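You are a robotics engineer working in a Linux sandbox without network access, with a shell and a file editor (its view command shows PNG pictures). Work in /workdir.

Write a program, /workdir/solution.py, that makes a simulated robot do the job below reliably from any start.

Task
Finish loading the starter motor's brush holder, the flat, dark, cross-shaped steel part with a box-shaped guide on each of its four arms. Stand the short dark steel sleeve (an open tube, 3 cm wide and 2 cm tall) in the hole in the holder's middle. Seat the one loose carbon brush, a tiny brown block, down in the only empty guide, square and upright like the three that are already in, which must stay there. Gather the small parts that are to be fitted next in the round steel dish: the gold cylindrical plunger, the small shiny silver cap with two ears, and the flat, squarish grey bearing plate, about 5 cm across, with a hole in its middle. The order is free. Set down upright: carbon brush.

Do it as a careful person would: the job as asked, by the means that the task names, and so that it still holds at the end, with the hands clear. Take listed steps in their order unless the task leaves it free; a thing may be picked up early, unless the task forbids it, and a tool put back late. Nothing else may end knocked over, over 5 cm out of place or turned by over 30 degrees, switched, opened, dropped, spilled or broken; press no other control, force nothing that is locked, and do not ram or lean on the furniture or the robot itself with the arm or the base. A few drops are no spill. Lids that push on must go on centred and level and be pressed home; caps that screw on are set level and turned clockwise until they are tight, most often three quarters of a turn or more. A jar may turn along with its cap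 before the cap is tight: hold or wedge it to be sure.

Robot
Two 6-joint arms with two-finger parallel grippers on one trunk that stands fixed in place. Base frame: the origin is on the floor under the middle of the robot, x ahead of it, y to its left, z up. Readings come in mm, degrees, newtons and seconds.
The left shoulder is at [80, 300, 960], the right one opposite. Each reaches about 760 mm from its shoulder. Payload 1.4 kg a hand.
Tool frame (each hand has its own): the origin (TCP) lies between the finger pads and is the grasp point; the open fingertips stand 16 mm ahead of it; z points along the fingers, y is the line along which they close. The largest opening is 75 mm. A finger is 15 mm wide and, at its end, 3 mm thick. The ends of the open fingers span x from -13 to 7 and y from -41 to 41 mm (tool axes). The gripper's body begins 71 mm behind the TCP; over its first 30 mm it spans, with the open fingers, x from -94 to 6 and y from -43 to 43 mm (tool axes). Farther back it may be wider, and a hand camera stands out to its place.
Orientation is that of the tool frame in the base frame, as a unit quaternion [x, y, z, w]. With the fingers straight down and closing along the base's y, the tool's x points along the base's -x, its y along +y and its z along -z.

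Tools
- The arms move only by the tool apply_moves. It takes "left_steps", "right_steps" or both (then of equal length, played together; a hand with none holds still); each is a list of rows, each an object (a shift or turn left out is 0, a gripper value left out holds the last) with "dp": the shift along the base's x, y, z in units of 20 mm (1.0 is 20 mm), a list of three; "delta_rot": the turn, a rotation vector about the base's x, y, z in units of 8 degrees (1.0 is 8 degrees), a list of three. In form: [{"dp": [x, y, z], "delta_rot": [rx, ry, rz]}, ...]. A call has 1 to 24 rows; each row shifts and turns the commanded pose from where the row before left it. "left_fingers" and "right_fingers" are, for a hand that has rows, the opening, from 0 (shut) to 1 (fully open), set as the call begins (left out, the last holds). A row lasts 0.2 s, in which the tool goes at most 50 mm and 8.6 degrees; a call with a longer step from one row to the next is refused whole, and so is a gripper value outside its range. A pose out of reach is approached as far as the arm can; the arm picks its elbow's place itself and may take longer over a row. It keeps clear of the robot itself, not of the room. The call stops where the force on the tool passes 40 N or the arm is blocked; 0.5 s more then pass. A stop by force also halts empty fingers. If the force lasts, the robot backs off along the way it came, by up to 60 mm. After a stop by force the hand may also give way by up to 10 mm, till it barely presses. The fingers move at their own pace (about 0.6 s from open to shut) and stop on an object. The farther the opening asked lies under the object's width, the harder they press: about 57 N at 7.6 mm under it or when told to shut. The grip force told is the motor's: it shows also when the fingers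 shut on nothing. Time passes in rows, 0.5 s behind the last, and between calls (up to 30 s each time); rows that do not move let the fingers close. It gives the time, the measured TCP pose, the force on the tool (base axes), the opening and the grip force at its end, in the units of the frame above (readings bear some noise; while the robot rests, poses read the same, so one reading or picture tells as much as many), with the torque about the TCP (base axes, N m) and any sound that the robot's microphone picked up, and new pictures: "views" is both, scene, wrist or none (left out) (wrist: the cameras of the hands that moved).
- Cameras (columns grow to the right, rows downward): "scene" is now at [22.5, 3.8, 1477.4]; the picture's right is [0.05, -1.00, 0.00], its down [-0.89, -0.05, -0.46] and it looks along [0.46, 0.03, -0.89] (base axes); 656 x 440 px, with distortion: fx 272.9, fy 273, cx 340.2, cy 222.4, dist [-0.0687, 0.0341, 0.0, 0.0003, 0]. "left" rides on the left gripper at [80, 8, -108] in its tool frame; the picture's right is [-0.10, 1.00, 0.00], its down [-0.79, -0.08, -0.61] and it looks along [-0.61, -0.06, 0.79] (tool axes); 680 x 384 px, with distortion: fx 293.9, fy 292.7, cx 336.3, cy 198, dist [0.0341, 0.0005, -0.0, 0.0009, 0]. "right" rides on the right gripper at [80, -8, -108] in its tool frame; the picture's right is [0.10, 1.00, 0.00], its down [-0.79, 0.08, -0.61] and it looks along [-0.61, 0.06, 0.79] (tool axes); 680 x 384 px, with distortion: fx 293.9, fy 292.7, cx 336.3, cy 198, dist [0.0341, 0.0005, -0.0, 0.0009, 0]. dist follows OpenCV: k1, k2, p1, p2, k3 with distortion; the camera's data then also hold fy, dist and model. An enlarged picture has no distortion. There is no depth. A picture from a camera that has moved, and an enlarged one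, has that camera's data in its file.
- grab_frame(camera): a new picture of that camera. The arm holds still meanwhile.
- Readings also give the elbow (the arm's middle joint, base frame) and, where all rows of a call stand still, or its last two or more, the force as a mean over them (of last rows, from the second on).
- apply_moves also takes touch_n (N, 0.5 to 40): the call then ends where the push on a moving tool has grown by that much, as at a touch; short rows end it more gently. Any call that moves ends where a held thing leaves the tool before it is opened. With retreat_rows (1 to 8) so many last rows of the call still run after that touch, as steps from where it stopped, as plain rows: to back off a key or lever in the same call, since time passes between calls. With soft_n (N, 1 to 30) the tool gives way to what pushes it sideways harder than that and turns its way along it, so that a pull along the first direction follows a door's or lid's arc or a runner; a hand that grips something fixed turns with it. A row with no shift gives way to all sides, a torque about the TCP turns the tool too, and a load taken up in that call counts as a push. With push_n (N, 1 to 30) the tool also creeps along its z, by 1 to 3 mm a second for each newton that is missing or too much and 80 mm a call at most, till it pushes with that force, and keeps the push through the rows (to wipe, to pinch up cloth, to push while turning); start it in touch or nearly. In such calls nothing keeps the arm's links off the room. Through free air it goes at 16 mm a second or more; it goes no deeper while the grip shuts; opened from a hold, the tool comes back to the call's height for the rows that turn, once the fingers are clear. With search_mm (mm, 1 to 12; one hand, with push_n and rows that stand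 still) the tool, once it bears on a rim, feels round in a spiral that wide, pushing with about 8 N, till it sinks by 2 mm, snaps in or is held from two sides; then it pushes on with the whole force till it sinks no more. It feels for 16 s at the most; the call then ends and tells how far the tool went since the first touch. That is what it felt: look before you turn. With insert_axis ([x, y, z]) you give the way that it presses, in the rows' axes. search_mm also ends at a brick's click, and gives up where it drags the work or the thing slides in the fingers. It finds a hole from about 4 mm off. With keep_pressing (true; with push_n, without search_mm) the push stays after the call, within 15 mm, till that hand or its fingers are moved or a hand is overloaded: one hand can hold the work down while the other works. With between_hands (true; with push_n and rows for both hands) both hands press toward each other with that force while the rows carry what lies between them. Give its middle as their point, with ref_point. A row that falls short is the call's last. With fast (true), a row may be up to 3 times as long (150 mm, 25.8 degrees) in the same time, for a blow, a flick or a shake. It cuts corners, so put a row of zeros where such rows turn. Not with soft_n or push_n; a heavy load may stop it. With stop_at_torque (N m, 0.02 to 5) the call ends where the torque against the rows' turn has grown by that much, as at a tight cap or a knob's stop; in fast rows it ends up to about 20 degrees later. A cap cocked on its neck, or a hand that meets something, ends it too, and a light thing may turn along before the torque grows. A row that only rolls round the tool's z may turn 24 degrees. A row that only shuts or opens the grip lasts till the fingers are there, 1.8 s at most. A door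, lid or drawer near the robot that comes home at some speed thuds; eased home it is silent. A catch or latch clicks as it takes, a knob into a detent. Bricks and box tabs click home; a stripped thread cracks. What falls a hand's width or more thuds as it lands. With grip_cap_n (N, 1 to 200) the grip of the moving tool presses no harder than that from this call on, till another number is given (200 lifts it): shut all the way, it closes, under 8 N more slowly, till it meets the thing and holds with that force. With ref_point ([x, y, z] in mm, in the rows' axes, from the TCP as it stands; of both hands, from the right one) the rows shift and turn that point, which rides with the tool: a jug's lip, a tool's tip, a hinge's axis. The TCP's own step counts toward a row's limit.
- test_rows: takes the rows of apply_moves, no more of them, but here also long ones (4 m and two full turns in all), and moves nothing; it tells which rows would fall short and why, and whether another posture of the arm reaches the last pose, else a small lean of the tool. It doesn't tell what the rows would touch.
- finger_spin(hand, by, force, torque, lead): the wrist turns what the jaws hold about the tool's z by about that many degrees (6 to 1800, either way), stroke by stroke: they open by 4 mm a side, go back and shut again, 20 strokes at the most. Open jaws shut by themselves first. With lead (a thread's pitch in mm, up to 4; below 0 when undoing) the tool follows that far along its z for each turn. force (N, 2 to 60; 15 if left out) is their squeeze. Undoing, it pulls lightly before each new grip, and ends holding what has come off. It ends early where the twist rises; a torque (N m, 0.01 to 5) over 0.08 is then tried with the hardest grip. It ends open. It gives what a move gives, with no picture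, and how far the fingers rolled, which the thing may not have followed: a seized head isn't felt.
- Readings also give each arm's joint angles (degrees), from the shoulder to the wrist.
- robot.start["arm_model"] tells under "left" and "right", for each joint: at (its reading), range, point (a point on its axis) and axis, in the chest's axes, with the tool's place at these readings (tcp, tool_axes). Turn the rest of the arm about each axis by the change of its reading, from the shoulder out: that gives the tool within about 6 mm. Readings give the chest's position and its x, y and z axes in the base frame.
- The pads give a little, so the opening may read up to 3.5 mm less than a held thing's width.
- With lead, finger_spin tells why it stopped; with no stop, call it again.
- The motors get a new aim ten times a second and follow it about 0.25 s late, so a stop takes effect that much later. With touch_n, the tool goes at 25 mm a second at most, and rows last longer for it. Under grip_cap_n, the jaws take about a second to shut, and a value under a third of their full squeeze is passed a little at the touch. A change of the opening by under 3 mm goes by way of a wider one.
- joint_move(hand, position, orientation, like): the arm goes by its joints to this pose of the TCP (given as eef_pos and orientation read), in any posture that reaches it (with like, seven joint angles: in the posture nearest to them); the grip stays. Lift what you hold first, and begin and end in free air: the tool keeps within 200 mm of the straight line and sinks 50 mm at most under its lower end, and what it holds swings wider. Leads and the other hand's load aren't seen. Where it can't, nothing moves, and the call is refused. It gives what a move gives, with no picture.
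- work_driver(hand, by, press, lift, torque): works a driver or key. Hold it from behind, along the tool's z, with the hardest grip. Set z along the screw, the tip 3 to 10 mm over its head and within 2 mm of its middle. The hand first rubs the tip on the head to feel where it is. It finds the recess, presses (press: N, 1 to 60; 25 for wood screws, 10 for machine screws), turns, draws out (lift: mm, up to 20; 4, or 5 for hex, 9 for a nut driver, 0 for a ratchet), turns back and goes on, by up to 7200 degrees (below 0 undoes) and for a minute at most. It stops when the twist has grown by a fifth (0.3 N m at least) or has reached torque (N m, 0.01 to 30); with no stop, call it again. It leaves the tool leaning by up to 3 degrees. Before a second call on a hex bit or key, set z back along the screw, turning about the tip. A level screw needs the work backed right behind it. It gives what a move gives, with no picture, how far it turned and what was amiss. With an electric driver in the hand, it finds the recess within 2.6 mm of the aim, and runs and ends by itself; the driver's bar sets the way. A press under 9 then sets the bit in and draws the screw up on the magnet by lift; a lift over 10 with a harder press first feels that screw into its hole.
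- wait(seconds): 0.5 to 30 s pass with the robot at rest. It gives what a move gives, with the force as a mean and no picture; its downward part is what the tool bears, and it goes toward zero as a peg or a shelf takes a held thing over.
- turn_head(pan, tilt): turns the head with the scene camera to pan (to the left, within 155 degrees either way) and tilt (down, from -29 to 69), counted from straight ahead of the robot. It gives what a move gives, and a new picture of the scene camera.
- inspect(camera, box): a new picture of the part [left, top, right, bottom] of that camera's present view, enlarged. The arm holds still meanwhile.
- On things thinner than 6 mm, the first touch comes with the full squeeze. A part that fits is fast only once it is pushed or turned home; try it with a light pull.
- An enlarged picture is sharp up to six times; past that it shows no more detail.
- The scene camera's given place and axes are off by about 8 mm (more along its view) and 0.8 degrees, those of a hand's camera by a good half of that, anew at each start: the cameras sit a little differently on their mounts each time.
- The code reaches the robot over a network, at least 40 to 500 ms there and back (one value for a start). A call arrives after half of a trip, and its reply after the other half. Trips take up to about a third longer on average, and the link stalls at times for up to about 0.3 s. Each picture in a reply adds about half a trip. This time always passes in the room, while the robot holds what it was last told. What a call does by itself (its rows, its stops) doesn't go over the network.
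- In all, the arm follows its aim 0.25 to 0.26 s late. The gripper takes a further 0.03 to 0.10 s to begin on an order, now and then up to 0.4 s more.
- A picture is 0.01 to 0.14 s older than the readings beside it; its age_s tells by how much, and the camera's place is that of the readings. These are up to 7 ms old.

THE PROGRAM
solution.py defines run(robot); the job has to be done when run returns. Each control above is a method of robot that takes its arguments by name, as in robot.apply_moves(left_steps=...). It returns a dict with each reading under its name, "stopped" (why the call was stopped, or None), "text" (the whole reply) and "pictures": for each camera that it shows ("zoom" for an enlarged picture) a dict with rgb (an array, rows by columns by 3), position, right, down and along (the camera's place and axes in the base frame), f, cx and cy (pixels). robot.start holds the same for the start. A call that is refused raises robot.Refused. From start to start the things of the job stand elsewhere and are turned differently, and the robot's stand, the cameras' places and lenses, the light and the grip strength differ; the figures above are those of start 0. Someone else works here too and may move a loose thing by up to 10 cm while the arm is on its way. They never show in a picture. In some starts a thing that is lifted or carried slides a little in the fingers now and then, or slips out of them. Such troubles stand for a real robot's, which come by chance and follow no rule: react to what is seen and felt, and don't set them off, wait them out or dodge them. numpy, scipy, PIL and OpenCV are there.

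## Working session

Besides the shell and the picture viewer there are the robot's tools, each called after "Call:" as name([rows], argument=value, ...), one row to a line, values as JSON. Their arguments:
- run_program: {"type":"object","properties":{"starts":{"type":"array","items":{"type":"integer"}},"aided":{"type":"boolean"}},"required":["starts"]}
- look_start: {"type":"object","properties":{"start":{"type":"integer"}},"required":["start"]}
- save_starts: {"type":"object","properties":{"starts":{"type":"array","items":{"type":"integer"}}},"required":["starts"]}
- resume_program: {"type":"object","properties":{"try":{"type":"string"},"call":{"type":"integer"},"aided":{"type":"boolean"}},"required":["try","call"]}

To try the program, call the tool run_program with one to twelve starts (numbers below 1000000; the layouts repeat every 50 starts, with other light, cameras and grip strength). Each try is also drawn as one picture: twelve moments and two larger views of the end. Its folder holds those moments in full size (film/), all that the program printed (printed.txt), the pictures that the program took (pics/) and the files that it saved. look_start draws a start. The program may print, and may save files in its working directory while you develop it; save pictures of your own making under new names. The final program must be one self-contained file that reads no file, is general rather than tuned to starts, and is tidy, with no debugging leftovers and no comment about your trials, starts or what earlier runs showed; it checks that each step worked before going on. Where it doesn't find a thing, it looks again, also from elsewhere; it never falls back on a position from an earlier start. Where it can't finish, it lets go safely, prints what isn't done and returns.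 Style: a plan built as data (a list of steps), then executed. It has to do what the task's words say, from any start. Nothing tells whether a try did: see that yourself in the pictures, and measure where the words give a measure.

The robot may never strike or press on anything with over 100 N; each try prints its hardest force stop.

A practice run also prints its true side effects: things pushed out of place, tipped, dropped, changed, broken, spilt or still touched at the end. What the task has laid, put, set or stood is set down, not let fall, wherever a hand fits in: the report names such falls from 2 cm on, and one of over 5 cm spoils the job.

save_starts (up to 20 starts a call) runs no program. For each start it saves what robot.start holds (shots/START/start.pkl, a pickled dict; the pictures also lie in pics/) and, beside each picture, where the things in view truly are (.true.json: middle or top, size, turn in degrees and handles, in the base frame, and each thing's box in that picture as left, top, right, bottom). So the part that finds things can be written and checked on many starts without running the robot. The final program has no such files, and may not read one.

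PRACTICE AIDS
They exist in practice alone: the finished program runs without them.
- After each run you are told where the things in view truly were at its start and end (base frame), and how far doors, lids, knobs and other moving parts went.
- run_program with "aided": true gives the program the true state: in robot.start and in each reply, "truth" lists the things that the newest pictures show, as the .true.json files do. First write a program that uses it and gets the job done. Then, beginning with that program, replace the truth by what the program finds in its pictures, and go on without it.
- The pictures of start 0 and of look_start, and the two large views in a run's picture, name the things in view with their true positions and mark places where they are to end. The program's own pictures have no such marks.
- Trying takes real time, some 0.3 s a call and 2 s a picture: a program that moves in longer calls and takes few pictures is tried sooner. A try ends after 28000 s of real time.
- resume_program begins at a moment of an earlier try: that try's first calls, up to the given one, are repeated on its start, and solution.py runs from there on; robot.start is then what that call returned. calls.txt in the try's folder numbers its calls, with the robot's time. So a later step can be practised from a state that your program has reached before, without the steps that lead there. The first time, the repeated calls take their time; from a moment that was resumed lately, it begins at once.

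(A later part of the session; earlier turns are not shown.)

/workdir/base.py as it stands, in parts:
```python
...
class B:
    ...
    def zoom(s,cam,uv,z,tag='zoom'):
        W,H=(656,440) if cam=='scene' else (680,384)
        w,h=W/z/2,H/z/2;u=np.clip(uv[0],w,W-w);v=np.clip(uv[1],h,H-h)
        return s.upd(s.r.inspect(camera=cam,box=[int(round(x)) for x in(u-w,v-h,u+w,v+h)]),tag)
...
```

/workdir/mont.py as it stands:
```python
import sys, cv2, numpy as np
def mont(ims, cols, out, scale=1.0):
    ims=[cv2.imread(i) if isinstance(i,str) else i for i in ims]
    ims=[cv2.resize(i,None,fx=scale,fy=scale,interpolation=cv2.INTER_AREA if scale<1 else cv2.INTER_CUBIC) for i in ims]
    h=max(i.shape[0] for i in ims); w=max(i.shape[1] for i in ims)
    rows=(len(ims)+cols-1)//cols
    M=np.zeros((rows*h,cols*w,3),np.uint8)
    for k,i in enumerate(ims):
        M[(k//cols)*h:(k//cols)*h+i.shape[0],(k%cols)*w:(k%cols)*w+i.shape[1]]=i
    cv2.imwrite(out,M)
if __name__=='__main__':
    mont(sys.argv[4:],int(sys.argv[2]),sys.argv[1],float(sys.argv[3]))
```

View /workdir/v/m1.png

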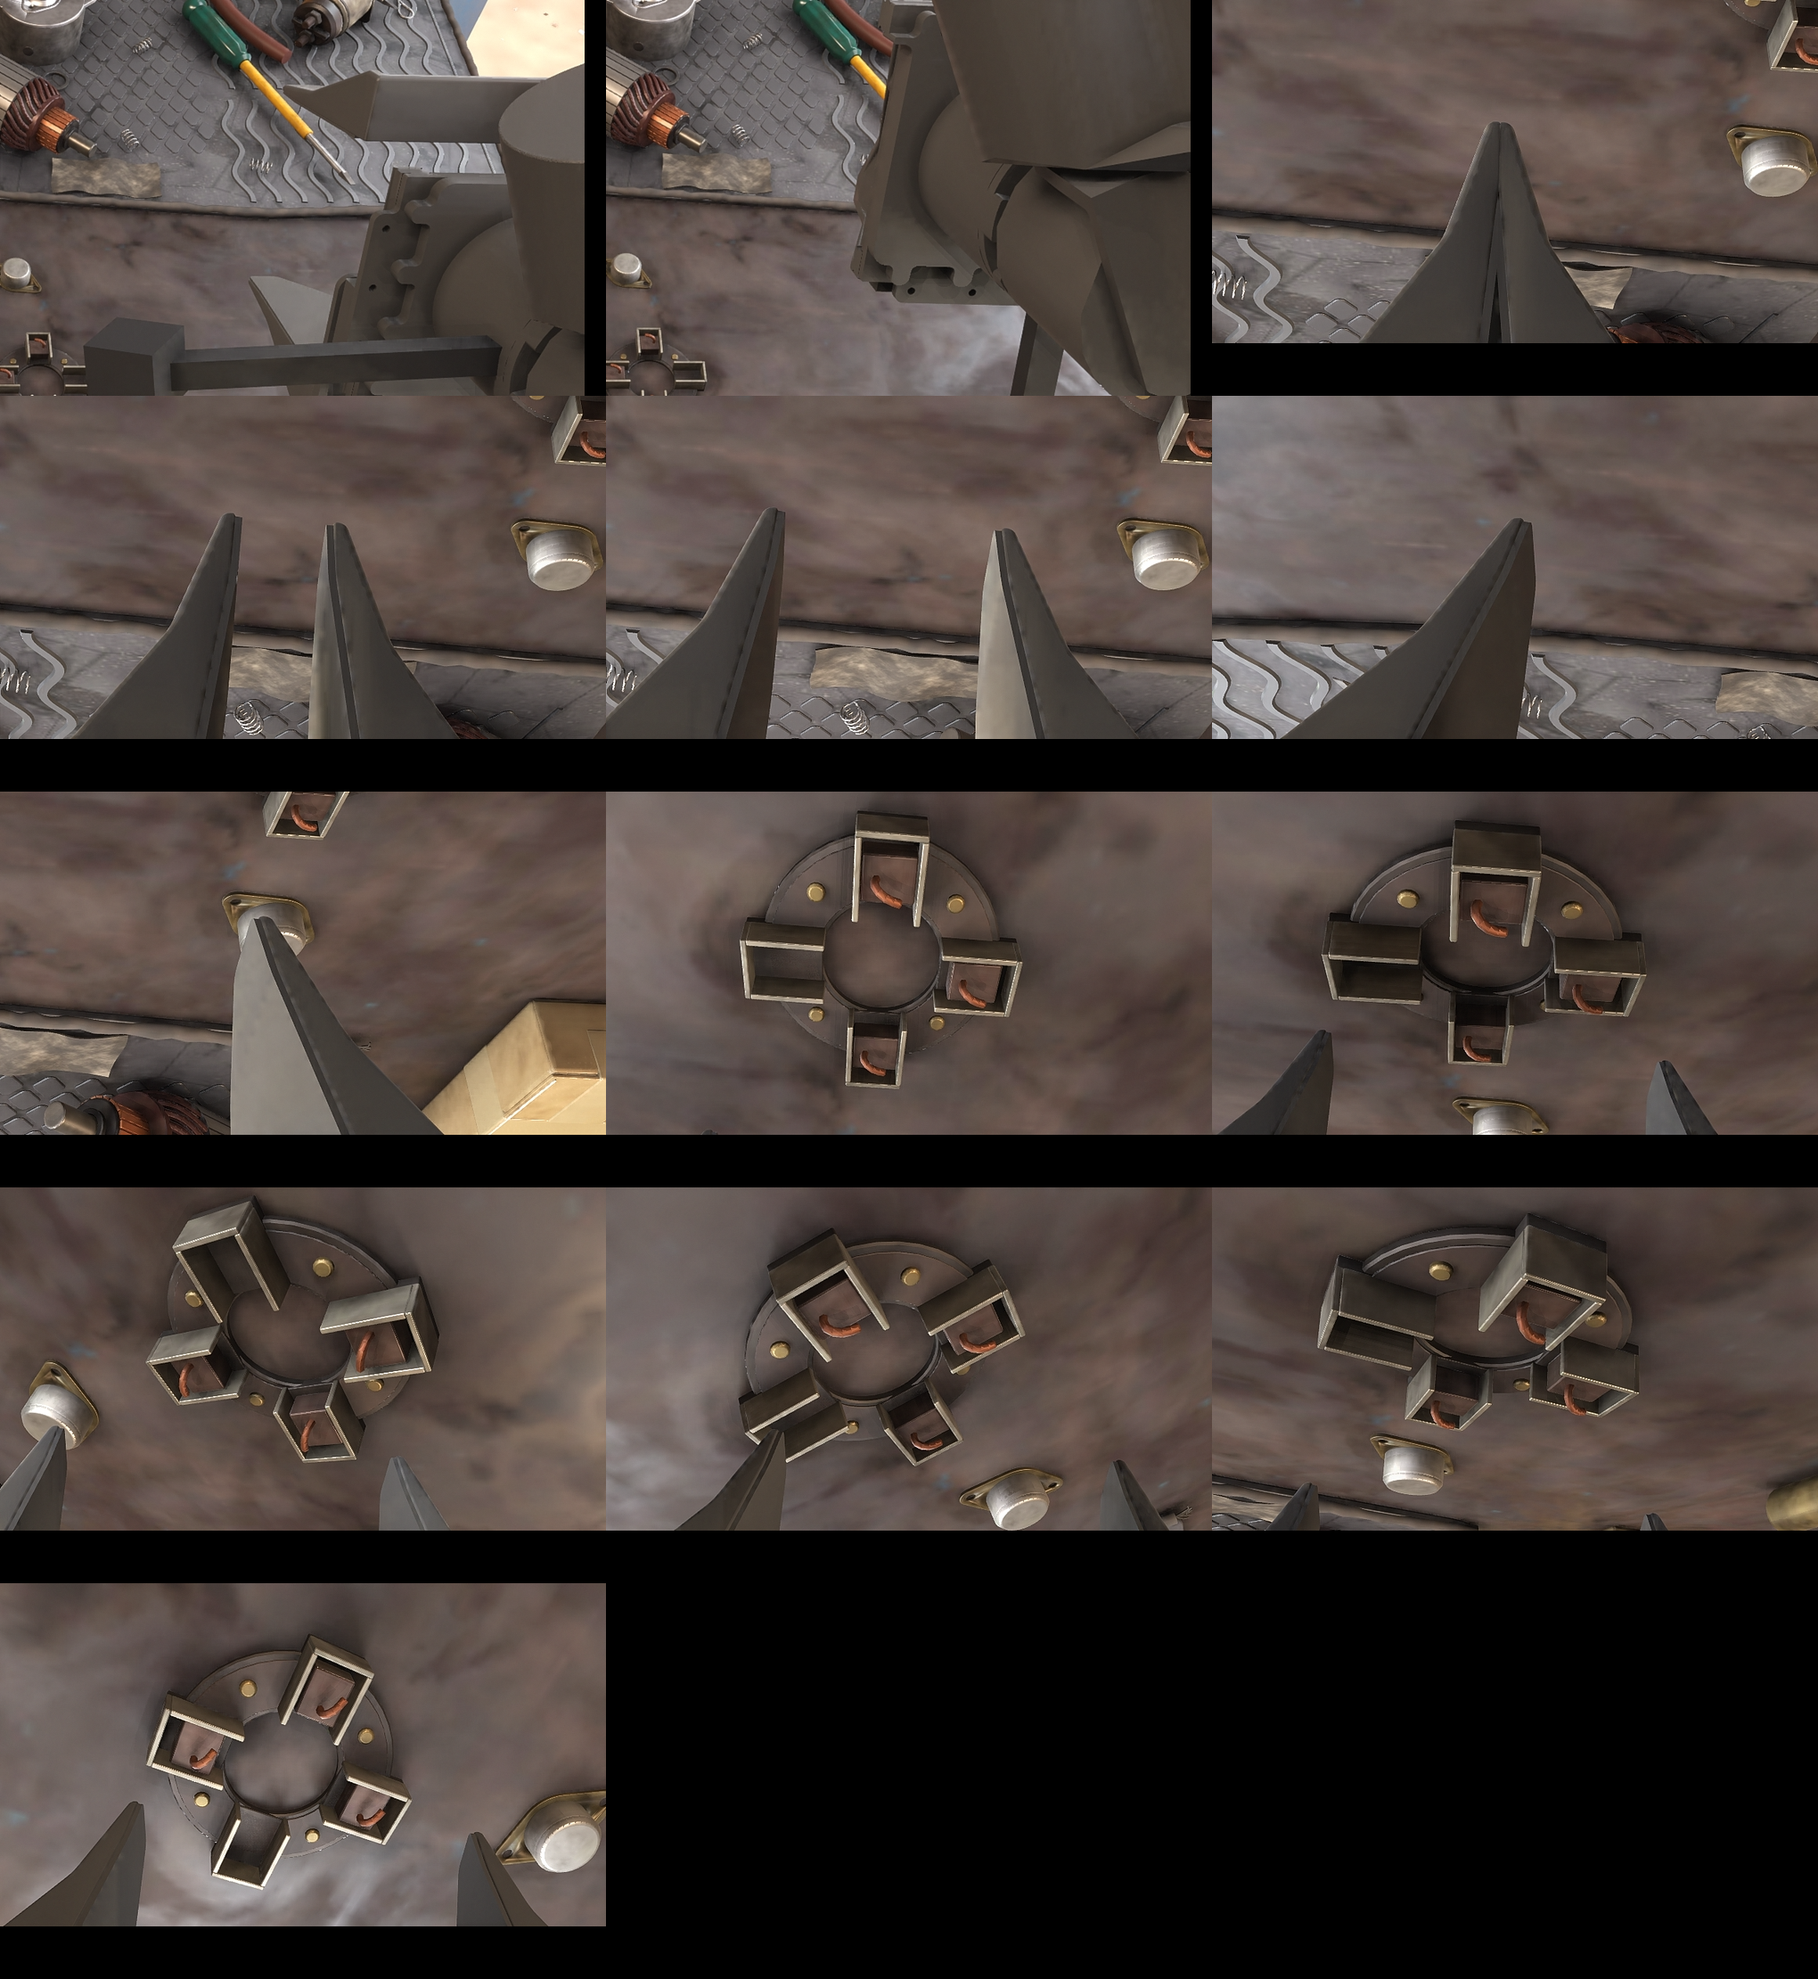

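View /workdir/v/m2.png

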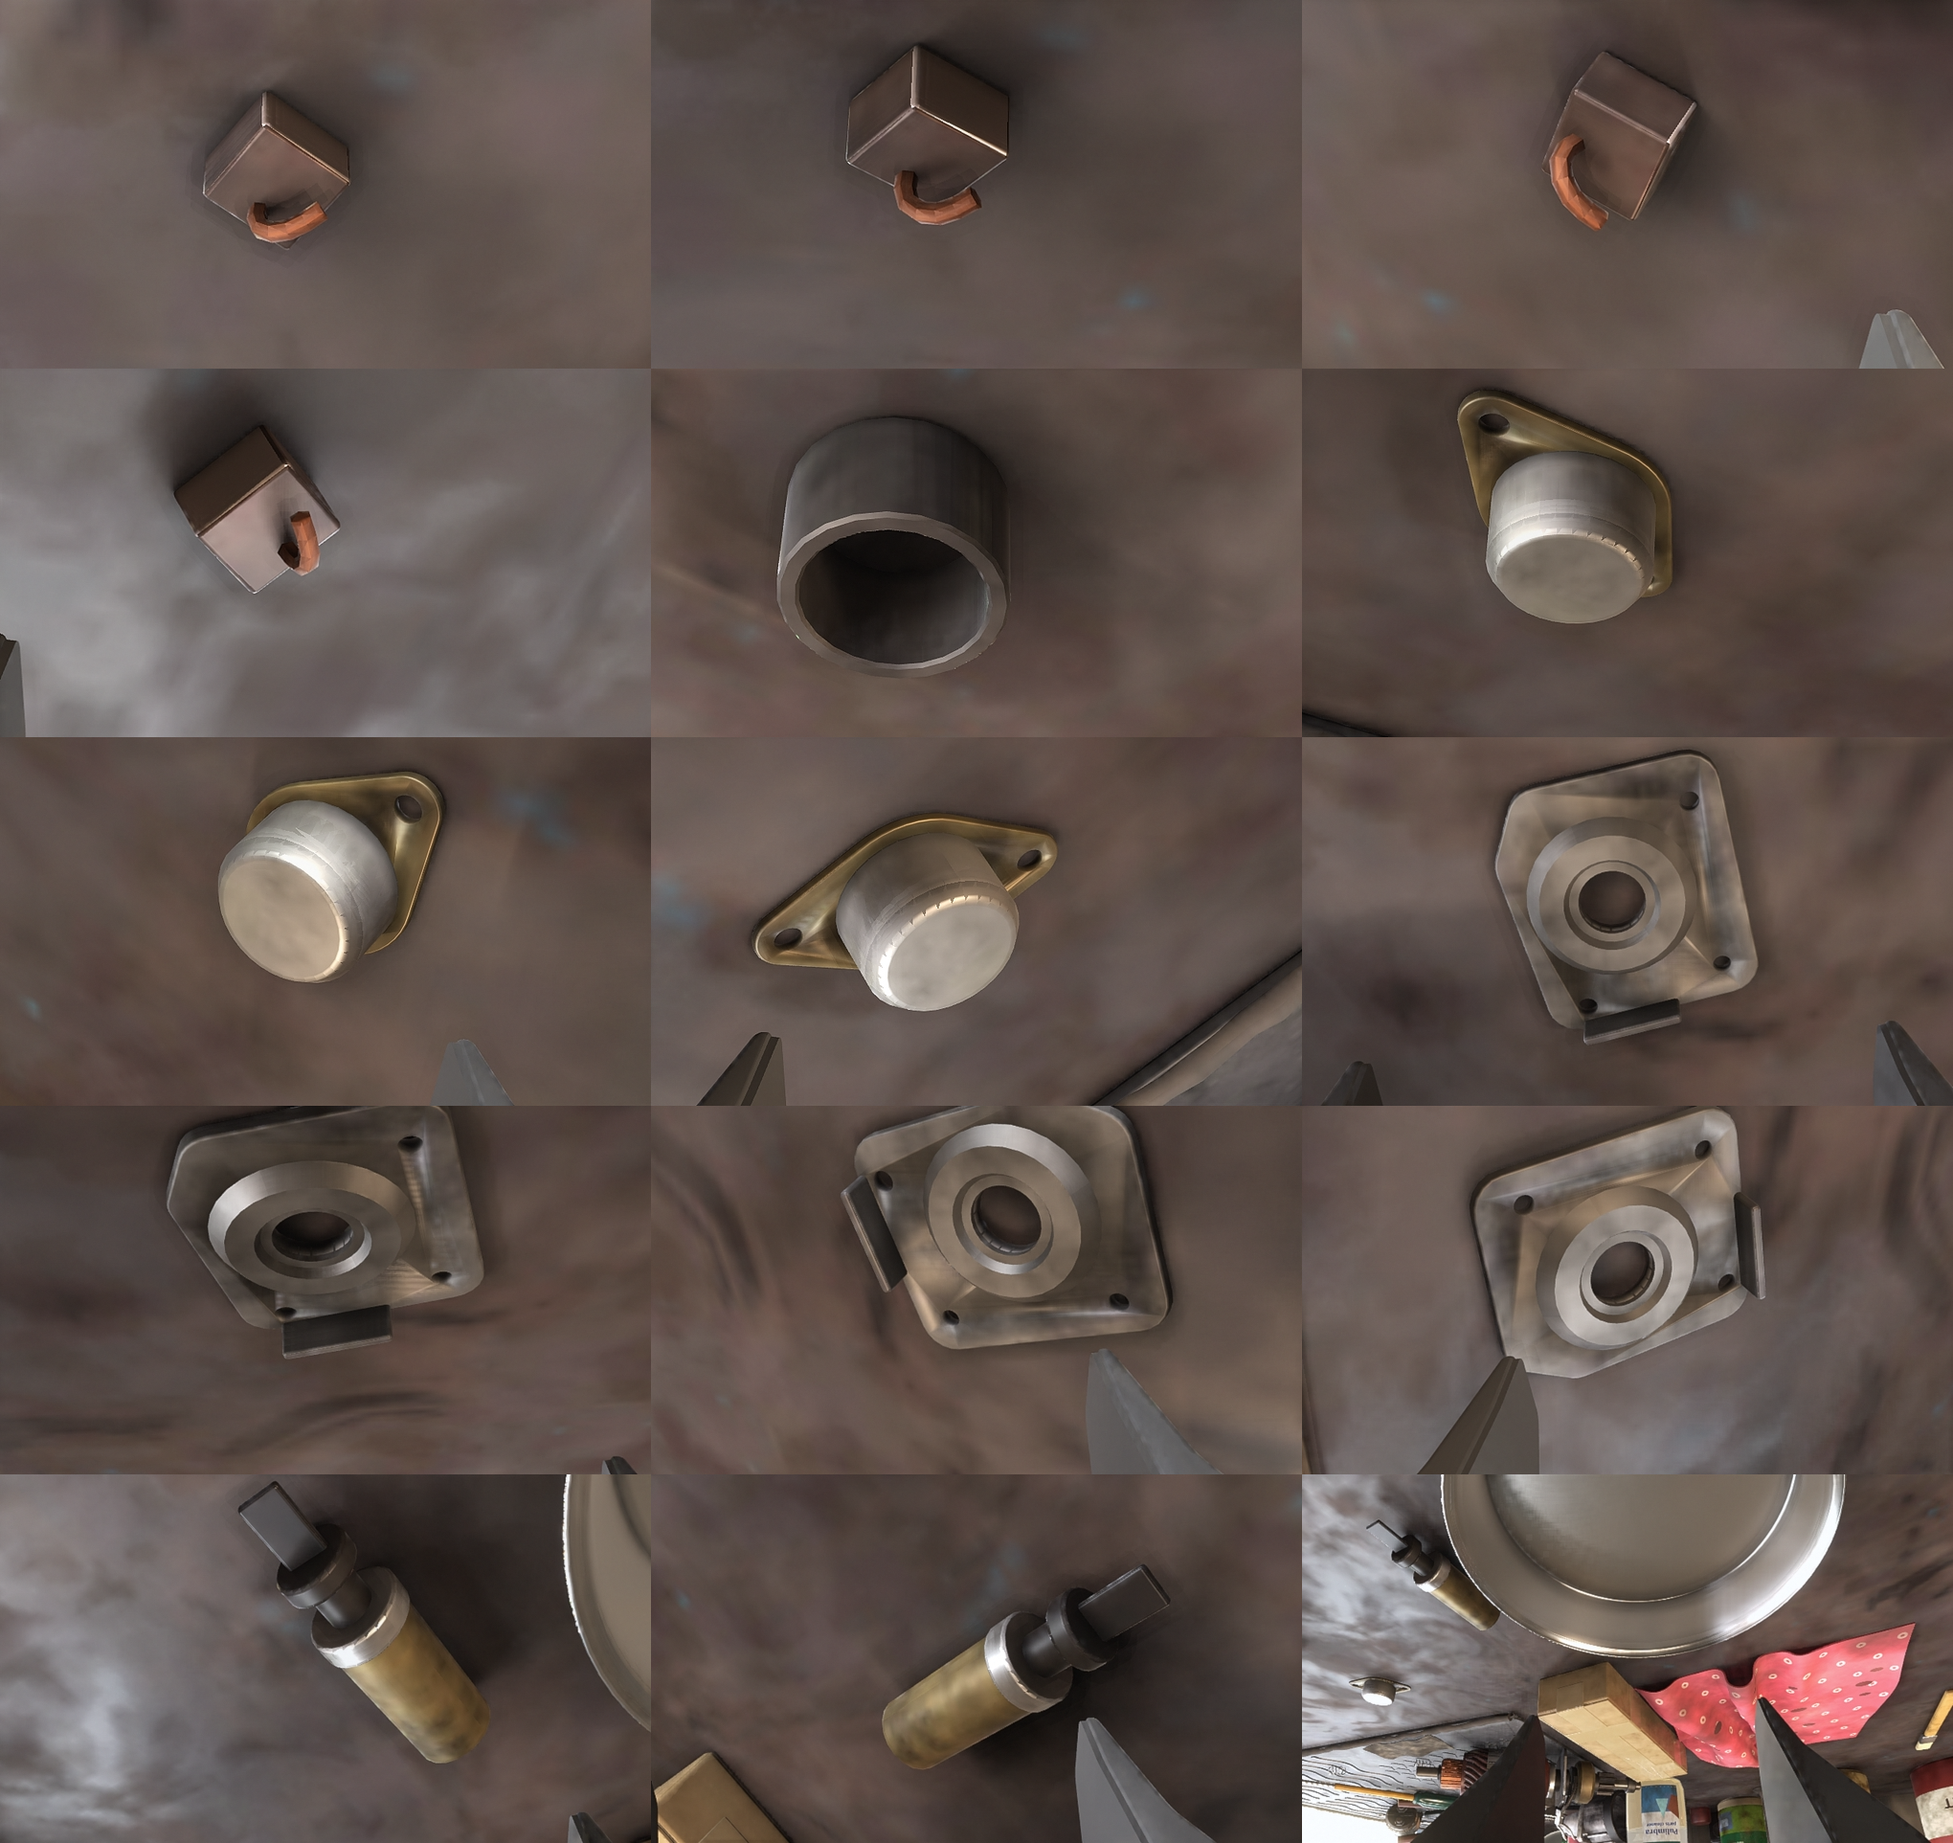

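```bash
cd /workdir
python3 - <<'E'
import cv2,glob
f=sorted(glob.glob('runs/006_start0/pics/*zoom.png'))
a=cv2.imread(f[7])[10:345,130:490];b=cv2.imread(f[9])[0:335,140:520]
from mont import mont
mont([cv2.convertScaleAbs(a,alpha=1.5),cv2.convertScaleAbs(b,alpha=1.5)],2,'v/m1.png',2.5)
E
```

```text
(no output)
```

View /workdir/v/m1.png

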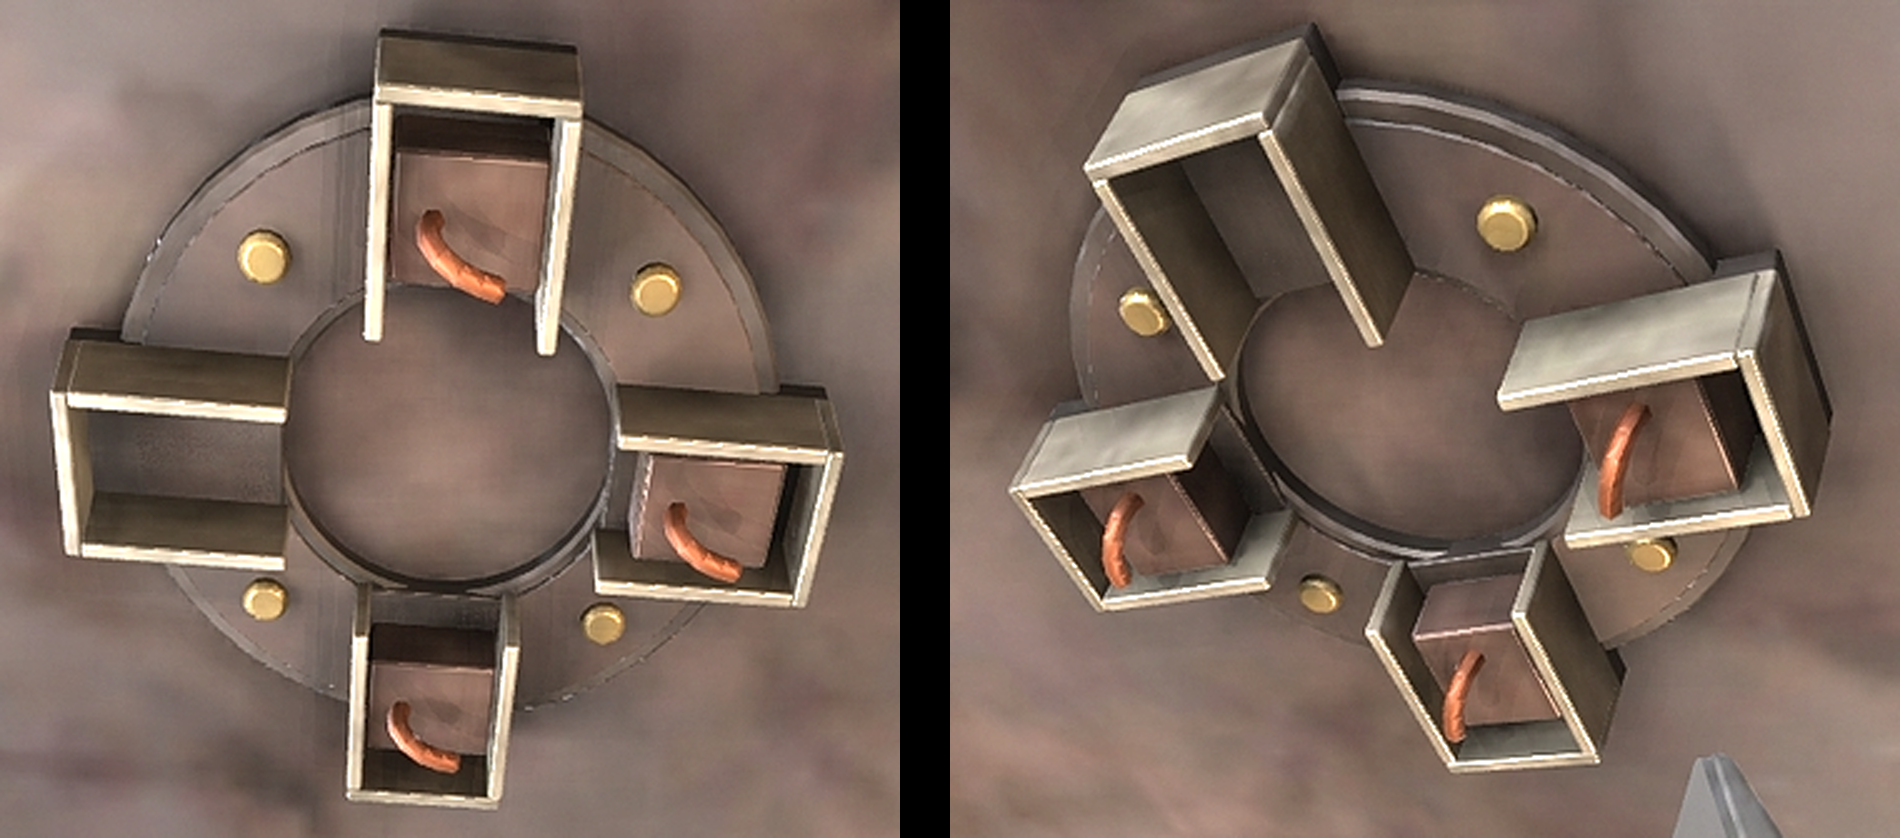

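```bash
cd /workdir; cat > t4.py <<'E'
import numpy as np, cv2, pickle, time, sys
from scipy.spatial.transform import Rotation as Rot
np.set_printoptions(precision=1,suppress=True,linewidth=200,floatmode='fixed',sign=' ')
def camT(c):
    R=Rot.from_matrix(np.array([c['right'],c['down'],c['along']]).T).as_matrix();T=np.eye(4);T[:3,:3]=R;T[:3,3]=c['position'];return T
def undist(c):
    K=np.array([[c['f'],0,c['cx']],[0,c.get('fy',c['f']),c['cy']],[0,0,1]])
    if 'dist' in c: return cv2.undistort(c['rgb'],K,np.array(c['dist'],float)),K
    return c['rgb'],K
X0,Y0,NX,NY=250,-500,480,1000
def H_of(K,T):
    Ti=np.linalg.inv(T);A=np.array([[0,1,X0],[1,0,Y0],[0,0,800.],[0,0,1]])
    return K@(Ti@A)[:3]
def ortho(im,K,T,mask=None):
    H=H_of(K,T)
    o=cv2.warpPerspective(im,H,(NY,NX),flags=cv2.INTER_LINEAR|cv2.WARP_INVERSE_MAP)
    m=np.ones(im.shape[:2],np.uint8) if mask is None else mask
    m=cv2.warpPerspective(m,H,(NY,NX),flags=cv2.INTER_NEAREST|cv2.WARP_INVERSE_MAP)
    yy,xx=np.mgrid[:NX,:NY];w=H[2,0]*xx+H[2,1]*yy+H[2,2]
    return o,cv2.erode(m*((w>0)&(w<400 if K[0,0]<400 else w>0)).astype(np.uint8),np.ones((3,3)))
def band(o,m):
    L=np.log(o.astype(np.float32)+12);m=m.astype(np.float32)
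    g=lambda s:cv2.GaussianBlur(L*m[...,None],(0,0),s)/(cv2.GaussianBlur(m,(0,0),s)[...,None]+1e-3)
    d=(g(1.5)-g(6))*m[...,None]
    lum=d.mean(2);ch=(d[...,0]-d[...,2])
    f=np.dstack([lum,ch*2])
    return np.tanh(f/0.06).astype(np.float32)
L=pickle.load(open('runs/003_start0/log.pkl','rb'))
acc=np.zeros((NX,NY,2),np.float32);W=np.zeros((NX,NY),np.float32)
for tag,r in L:
    if tag=='zs':
        c=r['pictures']['zoom'];im,K=undist(c);o,m=ortho(im,K,camT(c));acc+=band(o,m);W+=m
MAP=acc/np.maximum(W,1)[...,None]
def register(c,dbg=None):
    im,K=undist(c);T=camT(c)
    mask=np.ones(im.shape[:2],np.uint8);mask[190:]=0;mask[:4]=0;mask[:,:8]=0;mask[:,-8:]=0
    for it,(S,tol) in enumerate([(25,4),(8,2),(4,1.5)]):
        o,m=ortho(im,K,T,mask);F=band(o,m);P=18;ob=[];ip=[];H=H_of(K,T)
        for i in range(P+S,NX-P-S,12):
            for j in range(P+S,NY-P-S,12):
                if m[i-P:i+P+1,j-P:j+P+1].min()==0 or W[i-P:i+P+1,j-P:j+P+1].min()==0:continue
                s=cv2.matchTemplate(MAP[i-P-S:i+P+S+1,j-P-S:j+P+S+1],F[i-P:i+P+1,j-P:j+P+1],cv2.TM_CCORR_NORMED)
                _,mx,_,(a,b)=cv2.minMaxLoc(s)
                if mx<.4 or a in(0,2*S) or b in(0,2*S):continue
                da=.5*(s[b,a-1]-s[b,a+1])/(s[b,a-1]-2*mx+s[b,a+1]);db=.5*(s[b-1,a]-s[b+1,a])/(s[b-1,a]-2*mx+s[b+1,a])
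                ob.append([X0+i+b+db-S,Y0+j+a+da-S,800]);u=H@[j,i,1];ip.append(u[:2]/u[2])
        ob=np.array(ob);ip=np.array(ip)
        if len(ob)<8:return None
        Hh,inl=cv2.findHomography(ip,ob[:,:2],cv2.RANSAC,tol);inl=inl.ravel()>0
        Ti=np.linalg.inv(T)
        ok,rv,tv=cv2.solvePnP(ob[inl],ip[inl],K,None,cv2.Rodrigues(Ti[:3,:3])[0],Ti[:3,3].copy().reshape(3,1),True)
        Ti[:3,:3]=cv2.Rodrigues(rv)[0];Ti[:3,3]=tv.ravel();T=np.linalg.inv(Ti)
        res=np.linalg.norm(cv2.projectPoints(ob[inl],rv,tv,K,None)[0][:,0]-ip[inl],axis=1)
    if dbg: 
        o,m=ortho(im,K,T,mask);cv2.imwrite(dbg,np.vstack([MAP[...,0],band(o,m)[...,0]])*127+127)
    return T,inl.sum(),len(inl),np.median(res)
if __name__=='__main__':
  L=pickle.load(open('runs/006_start0/log.pkl','rb'))
  for n,(tag,r) in enumerate(L):
    for h in('left','right'):
        if tag=='frame' and h in r['pictures']:
            c=r['pictures'][h];t=time.time();o=register(c,'v/m1.png' if n==27 else None)
            if o is None:print(n,'fail');continue
            T0=camT(c);E=o[0]@np.linalg.inv(T0);p=np.array(r[h+'_eef_pos'])
            Rt=Rot.from_quat(r[h+'_orientation']).as_matrix();rv=np.degrees(Rot.from_matrix(E[:3,:3]).as_rotvec())
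            print(n,h[0],np.array(r[h+'_joint angles'])[[0,1,3,4,5,6]],'dtcp',E[:3,:3]@p+E[:3,3]-p,'rot',rv,'tool',Rt.T@rv,o[1],o[2],round(o[3],2))
E
python3 t4.py
```

```text
Traceback (most recent call last):
  File "/workdir/t4.py", line 64, in <module>
    T0=camT(c);E=o[0]@np.linalg.inv(T0);p=np.array(r[h+'_eef_pos'])
                                                   ~^^^^^^^^^^^^^^
KeyError: 'right_eef_pos'
```

```bash
cd /workdir; sed -i "s/^  for n,(tag,r) in enumerate(L):/  st={}\n  for n,(tag,r) in enumerate(L):\n    st.update(r);r=dict(st)/" t4.py; python3 t4.py
```

```text
13 r [  17.6   10.2  104.9   45.9   96.2   16.7] dtcp [-3.7  2.4  3.1] rot [ 1.9 -2.3 -0.2] tool [-1.7 -2.3  0.8] 442 561 0.38
16 r [  17.5   10.4  104.7   46.0   96.1   16.6] dtcp [-3.7  2.8  3.1] rot [ 1.9 -2.4 -0.1] tool [-1.8 -2.4  0.8] 533 561 0.39
19 r [  17.5   10.4  104.6   46.0   96.1   16.6] dtcp [-3.7  2.7  3.1] rot [ 1.9 -2.4 -0.1] tool [-1.7 -2.4  0.8] 535 561 0.38
22 r [  17.5   10.4  104.6   46.0   96.1   16.6] dtcp [-3.7  2.7  3.1] rot [ 1.9 -2.4 -0.1] tool [-1.8 -2.4  0.8] 524 550 0.35
26 r [ 24.6  47.6  58.9  64.1  94.7  24.4] dtcp [-3.6 -2.0  2.3] rot [ 2.0 -1.8 -0.6] tool [-1.9 -1.8  0.9] 181 224 0.56
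29 r [  27.6   34.9   91.2   31.7  100.8   25.4] dtcp [-4.9 -1.2  3.9] rot [ 2.2 -2.0 -0.2] tool [-1.9 -2.0  1.1] 123 144 0.62
32 r [ 30.2  32.1  94.9  28.8  94.8 -30.4] dtcp [-5.6 -5.7  3.5] rot [ 1.7 -1.5 -0.3] tool [ 0.6 -2.1  0.8] 76 113 0.75
35 r [ 22.2  30.0  98.9  26.8  91.2  51.6] dtcp [-4.3  0.4  7.6] rot [ 1.8 -2.1  0.0] tool [-2.6 -1.0  0.4] 140 198 0.53
38 r [  26.9   23.9  112.6    4.6   94.6    5.5] dtcp [-6.7 -3.8  5.3] rot [ 1.9 -2.0  0.1] tool [-0.9 -2.5  0.6] 264 308 0.41
41 r [ 20.6  39.6  79.5  55.7  90.3  90.3] dtcp [ 1.7  1.2  5.8] rot [ 2.1 -2.1 -0.4] tool [-2.7  1.2  0.6] 135 157 0.5
45 r [ -0.8  15.7 117.3  47.0  90.4  -0.4] dtcp [-0.5  0.9  2.3] rot [ 1.5 -3.9 -0.5] tool [-1.5 -3.9  0.5] 42 54 0.38
48 r [ -1.1  -4.0 143.0  16.4  89.9  -0.9] dtcp [-1.6  1.4  5.8] rot [ 1.2 -3.1 -0.0] tool [-1.0 -3.1  0.5] 95 106 0.43
51 fail
54 r [-12.1  -6.7 148.6  13.9  85.3  58.7] dtcp [  2.0   1.7  10.5] rot [ 0.8 -3.2  0.1] tool [-3.2 -0.4  0.3] 130 152 0.46
58 r [ 44.1  26.1  99.8  35.0  94.6  13.9] dtcp [-4.5 -2.8  2.5] rot [ 2.6 -1.2 -0.2] tool [-1.5 -2.3  0.7] 128 150 0.48
62 r [ 23.5  47.2  67.8  35.1  92.0   3.4] dtcp [-7.4 -4.2  4.1] rot [ 2.1 -1.0  0.2] tool [-1.5 -1.7  0.7] 165 258 0.66
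65 r [ 28.3  41.9  85.5  18.5  94.8 -62.7] dtcp [-5.8 -9.8  3.5] rot [ 1.3 -1.3 -0.7] tool [ 1.5 -0.8  1.0] 57 100 0.66
68 r [ 18.7  42.0  84.4  19.6  89.4  58.7] dtcp [-5.5 -1.6  7.6] rot [ 1.9 -2.0 -0.2] tool [-2.6 -0.6  0.8] 93 128 0.66
74 l [ -4.4  17.5 110.6  51.1  89.8  -4.2] dtcp [  7.0 -13.5   0.4] rot [ 1.2 -2.7  2.4] tool [-1.2 -2.8 -2.3] 103 123 0.46
77 l [ -6.6  -8.1 148.1   5.3  86.3  -5.4] dtcp [  3.4 -13.1   9.0] rot [-0.9 -2.8  2.3] tool [-0.6 -2.8 -2.4] 303 335 0.3
80 l [-18.5  -6.6 149.5   8.0  81.0  63.4] dtcp [ 5.4 -8.0  8.2] rot [ 0.1 -2.9  2.4] tool [ 2.6 -1.8 -2.0] 296 309 0.28
83 l [  4.5  -9.1 151.8   7.7  92.0 -75.7] dtcp [  0.0 -12.5   8.2] rot [-0.9 -3.0  2.7] tool [-3.1  0.0 -2.8] 256 293 0.24
87 l [ 30.2  43.9  68.4  47.7  90.3   0.9] dtcp [ -3.0 -11.0   2.0] rot [-3.4 -3.6  2.0] tool [ 0.5 -4.8 -2.3] 64 140 1.64
90 l [ 24.6  31.5  97.6  21.8  87.0  74.9] dtcp [ -0.1 -16.3   9.0] rot [-1.1 -2.1  2.6] tool [ 2.1 -1.8 -2.2] 153 193 0.65
94 l [17.1 21.3 94.8 34.3 88.9 -2.0] dtcp [  0.8 -16.5   5.0] rot [-1.2 -2.2  3.0] tool [-1.1 -2.5 -2.8] 168 220 0.25
```

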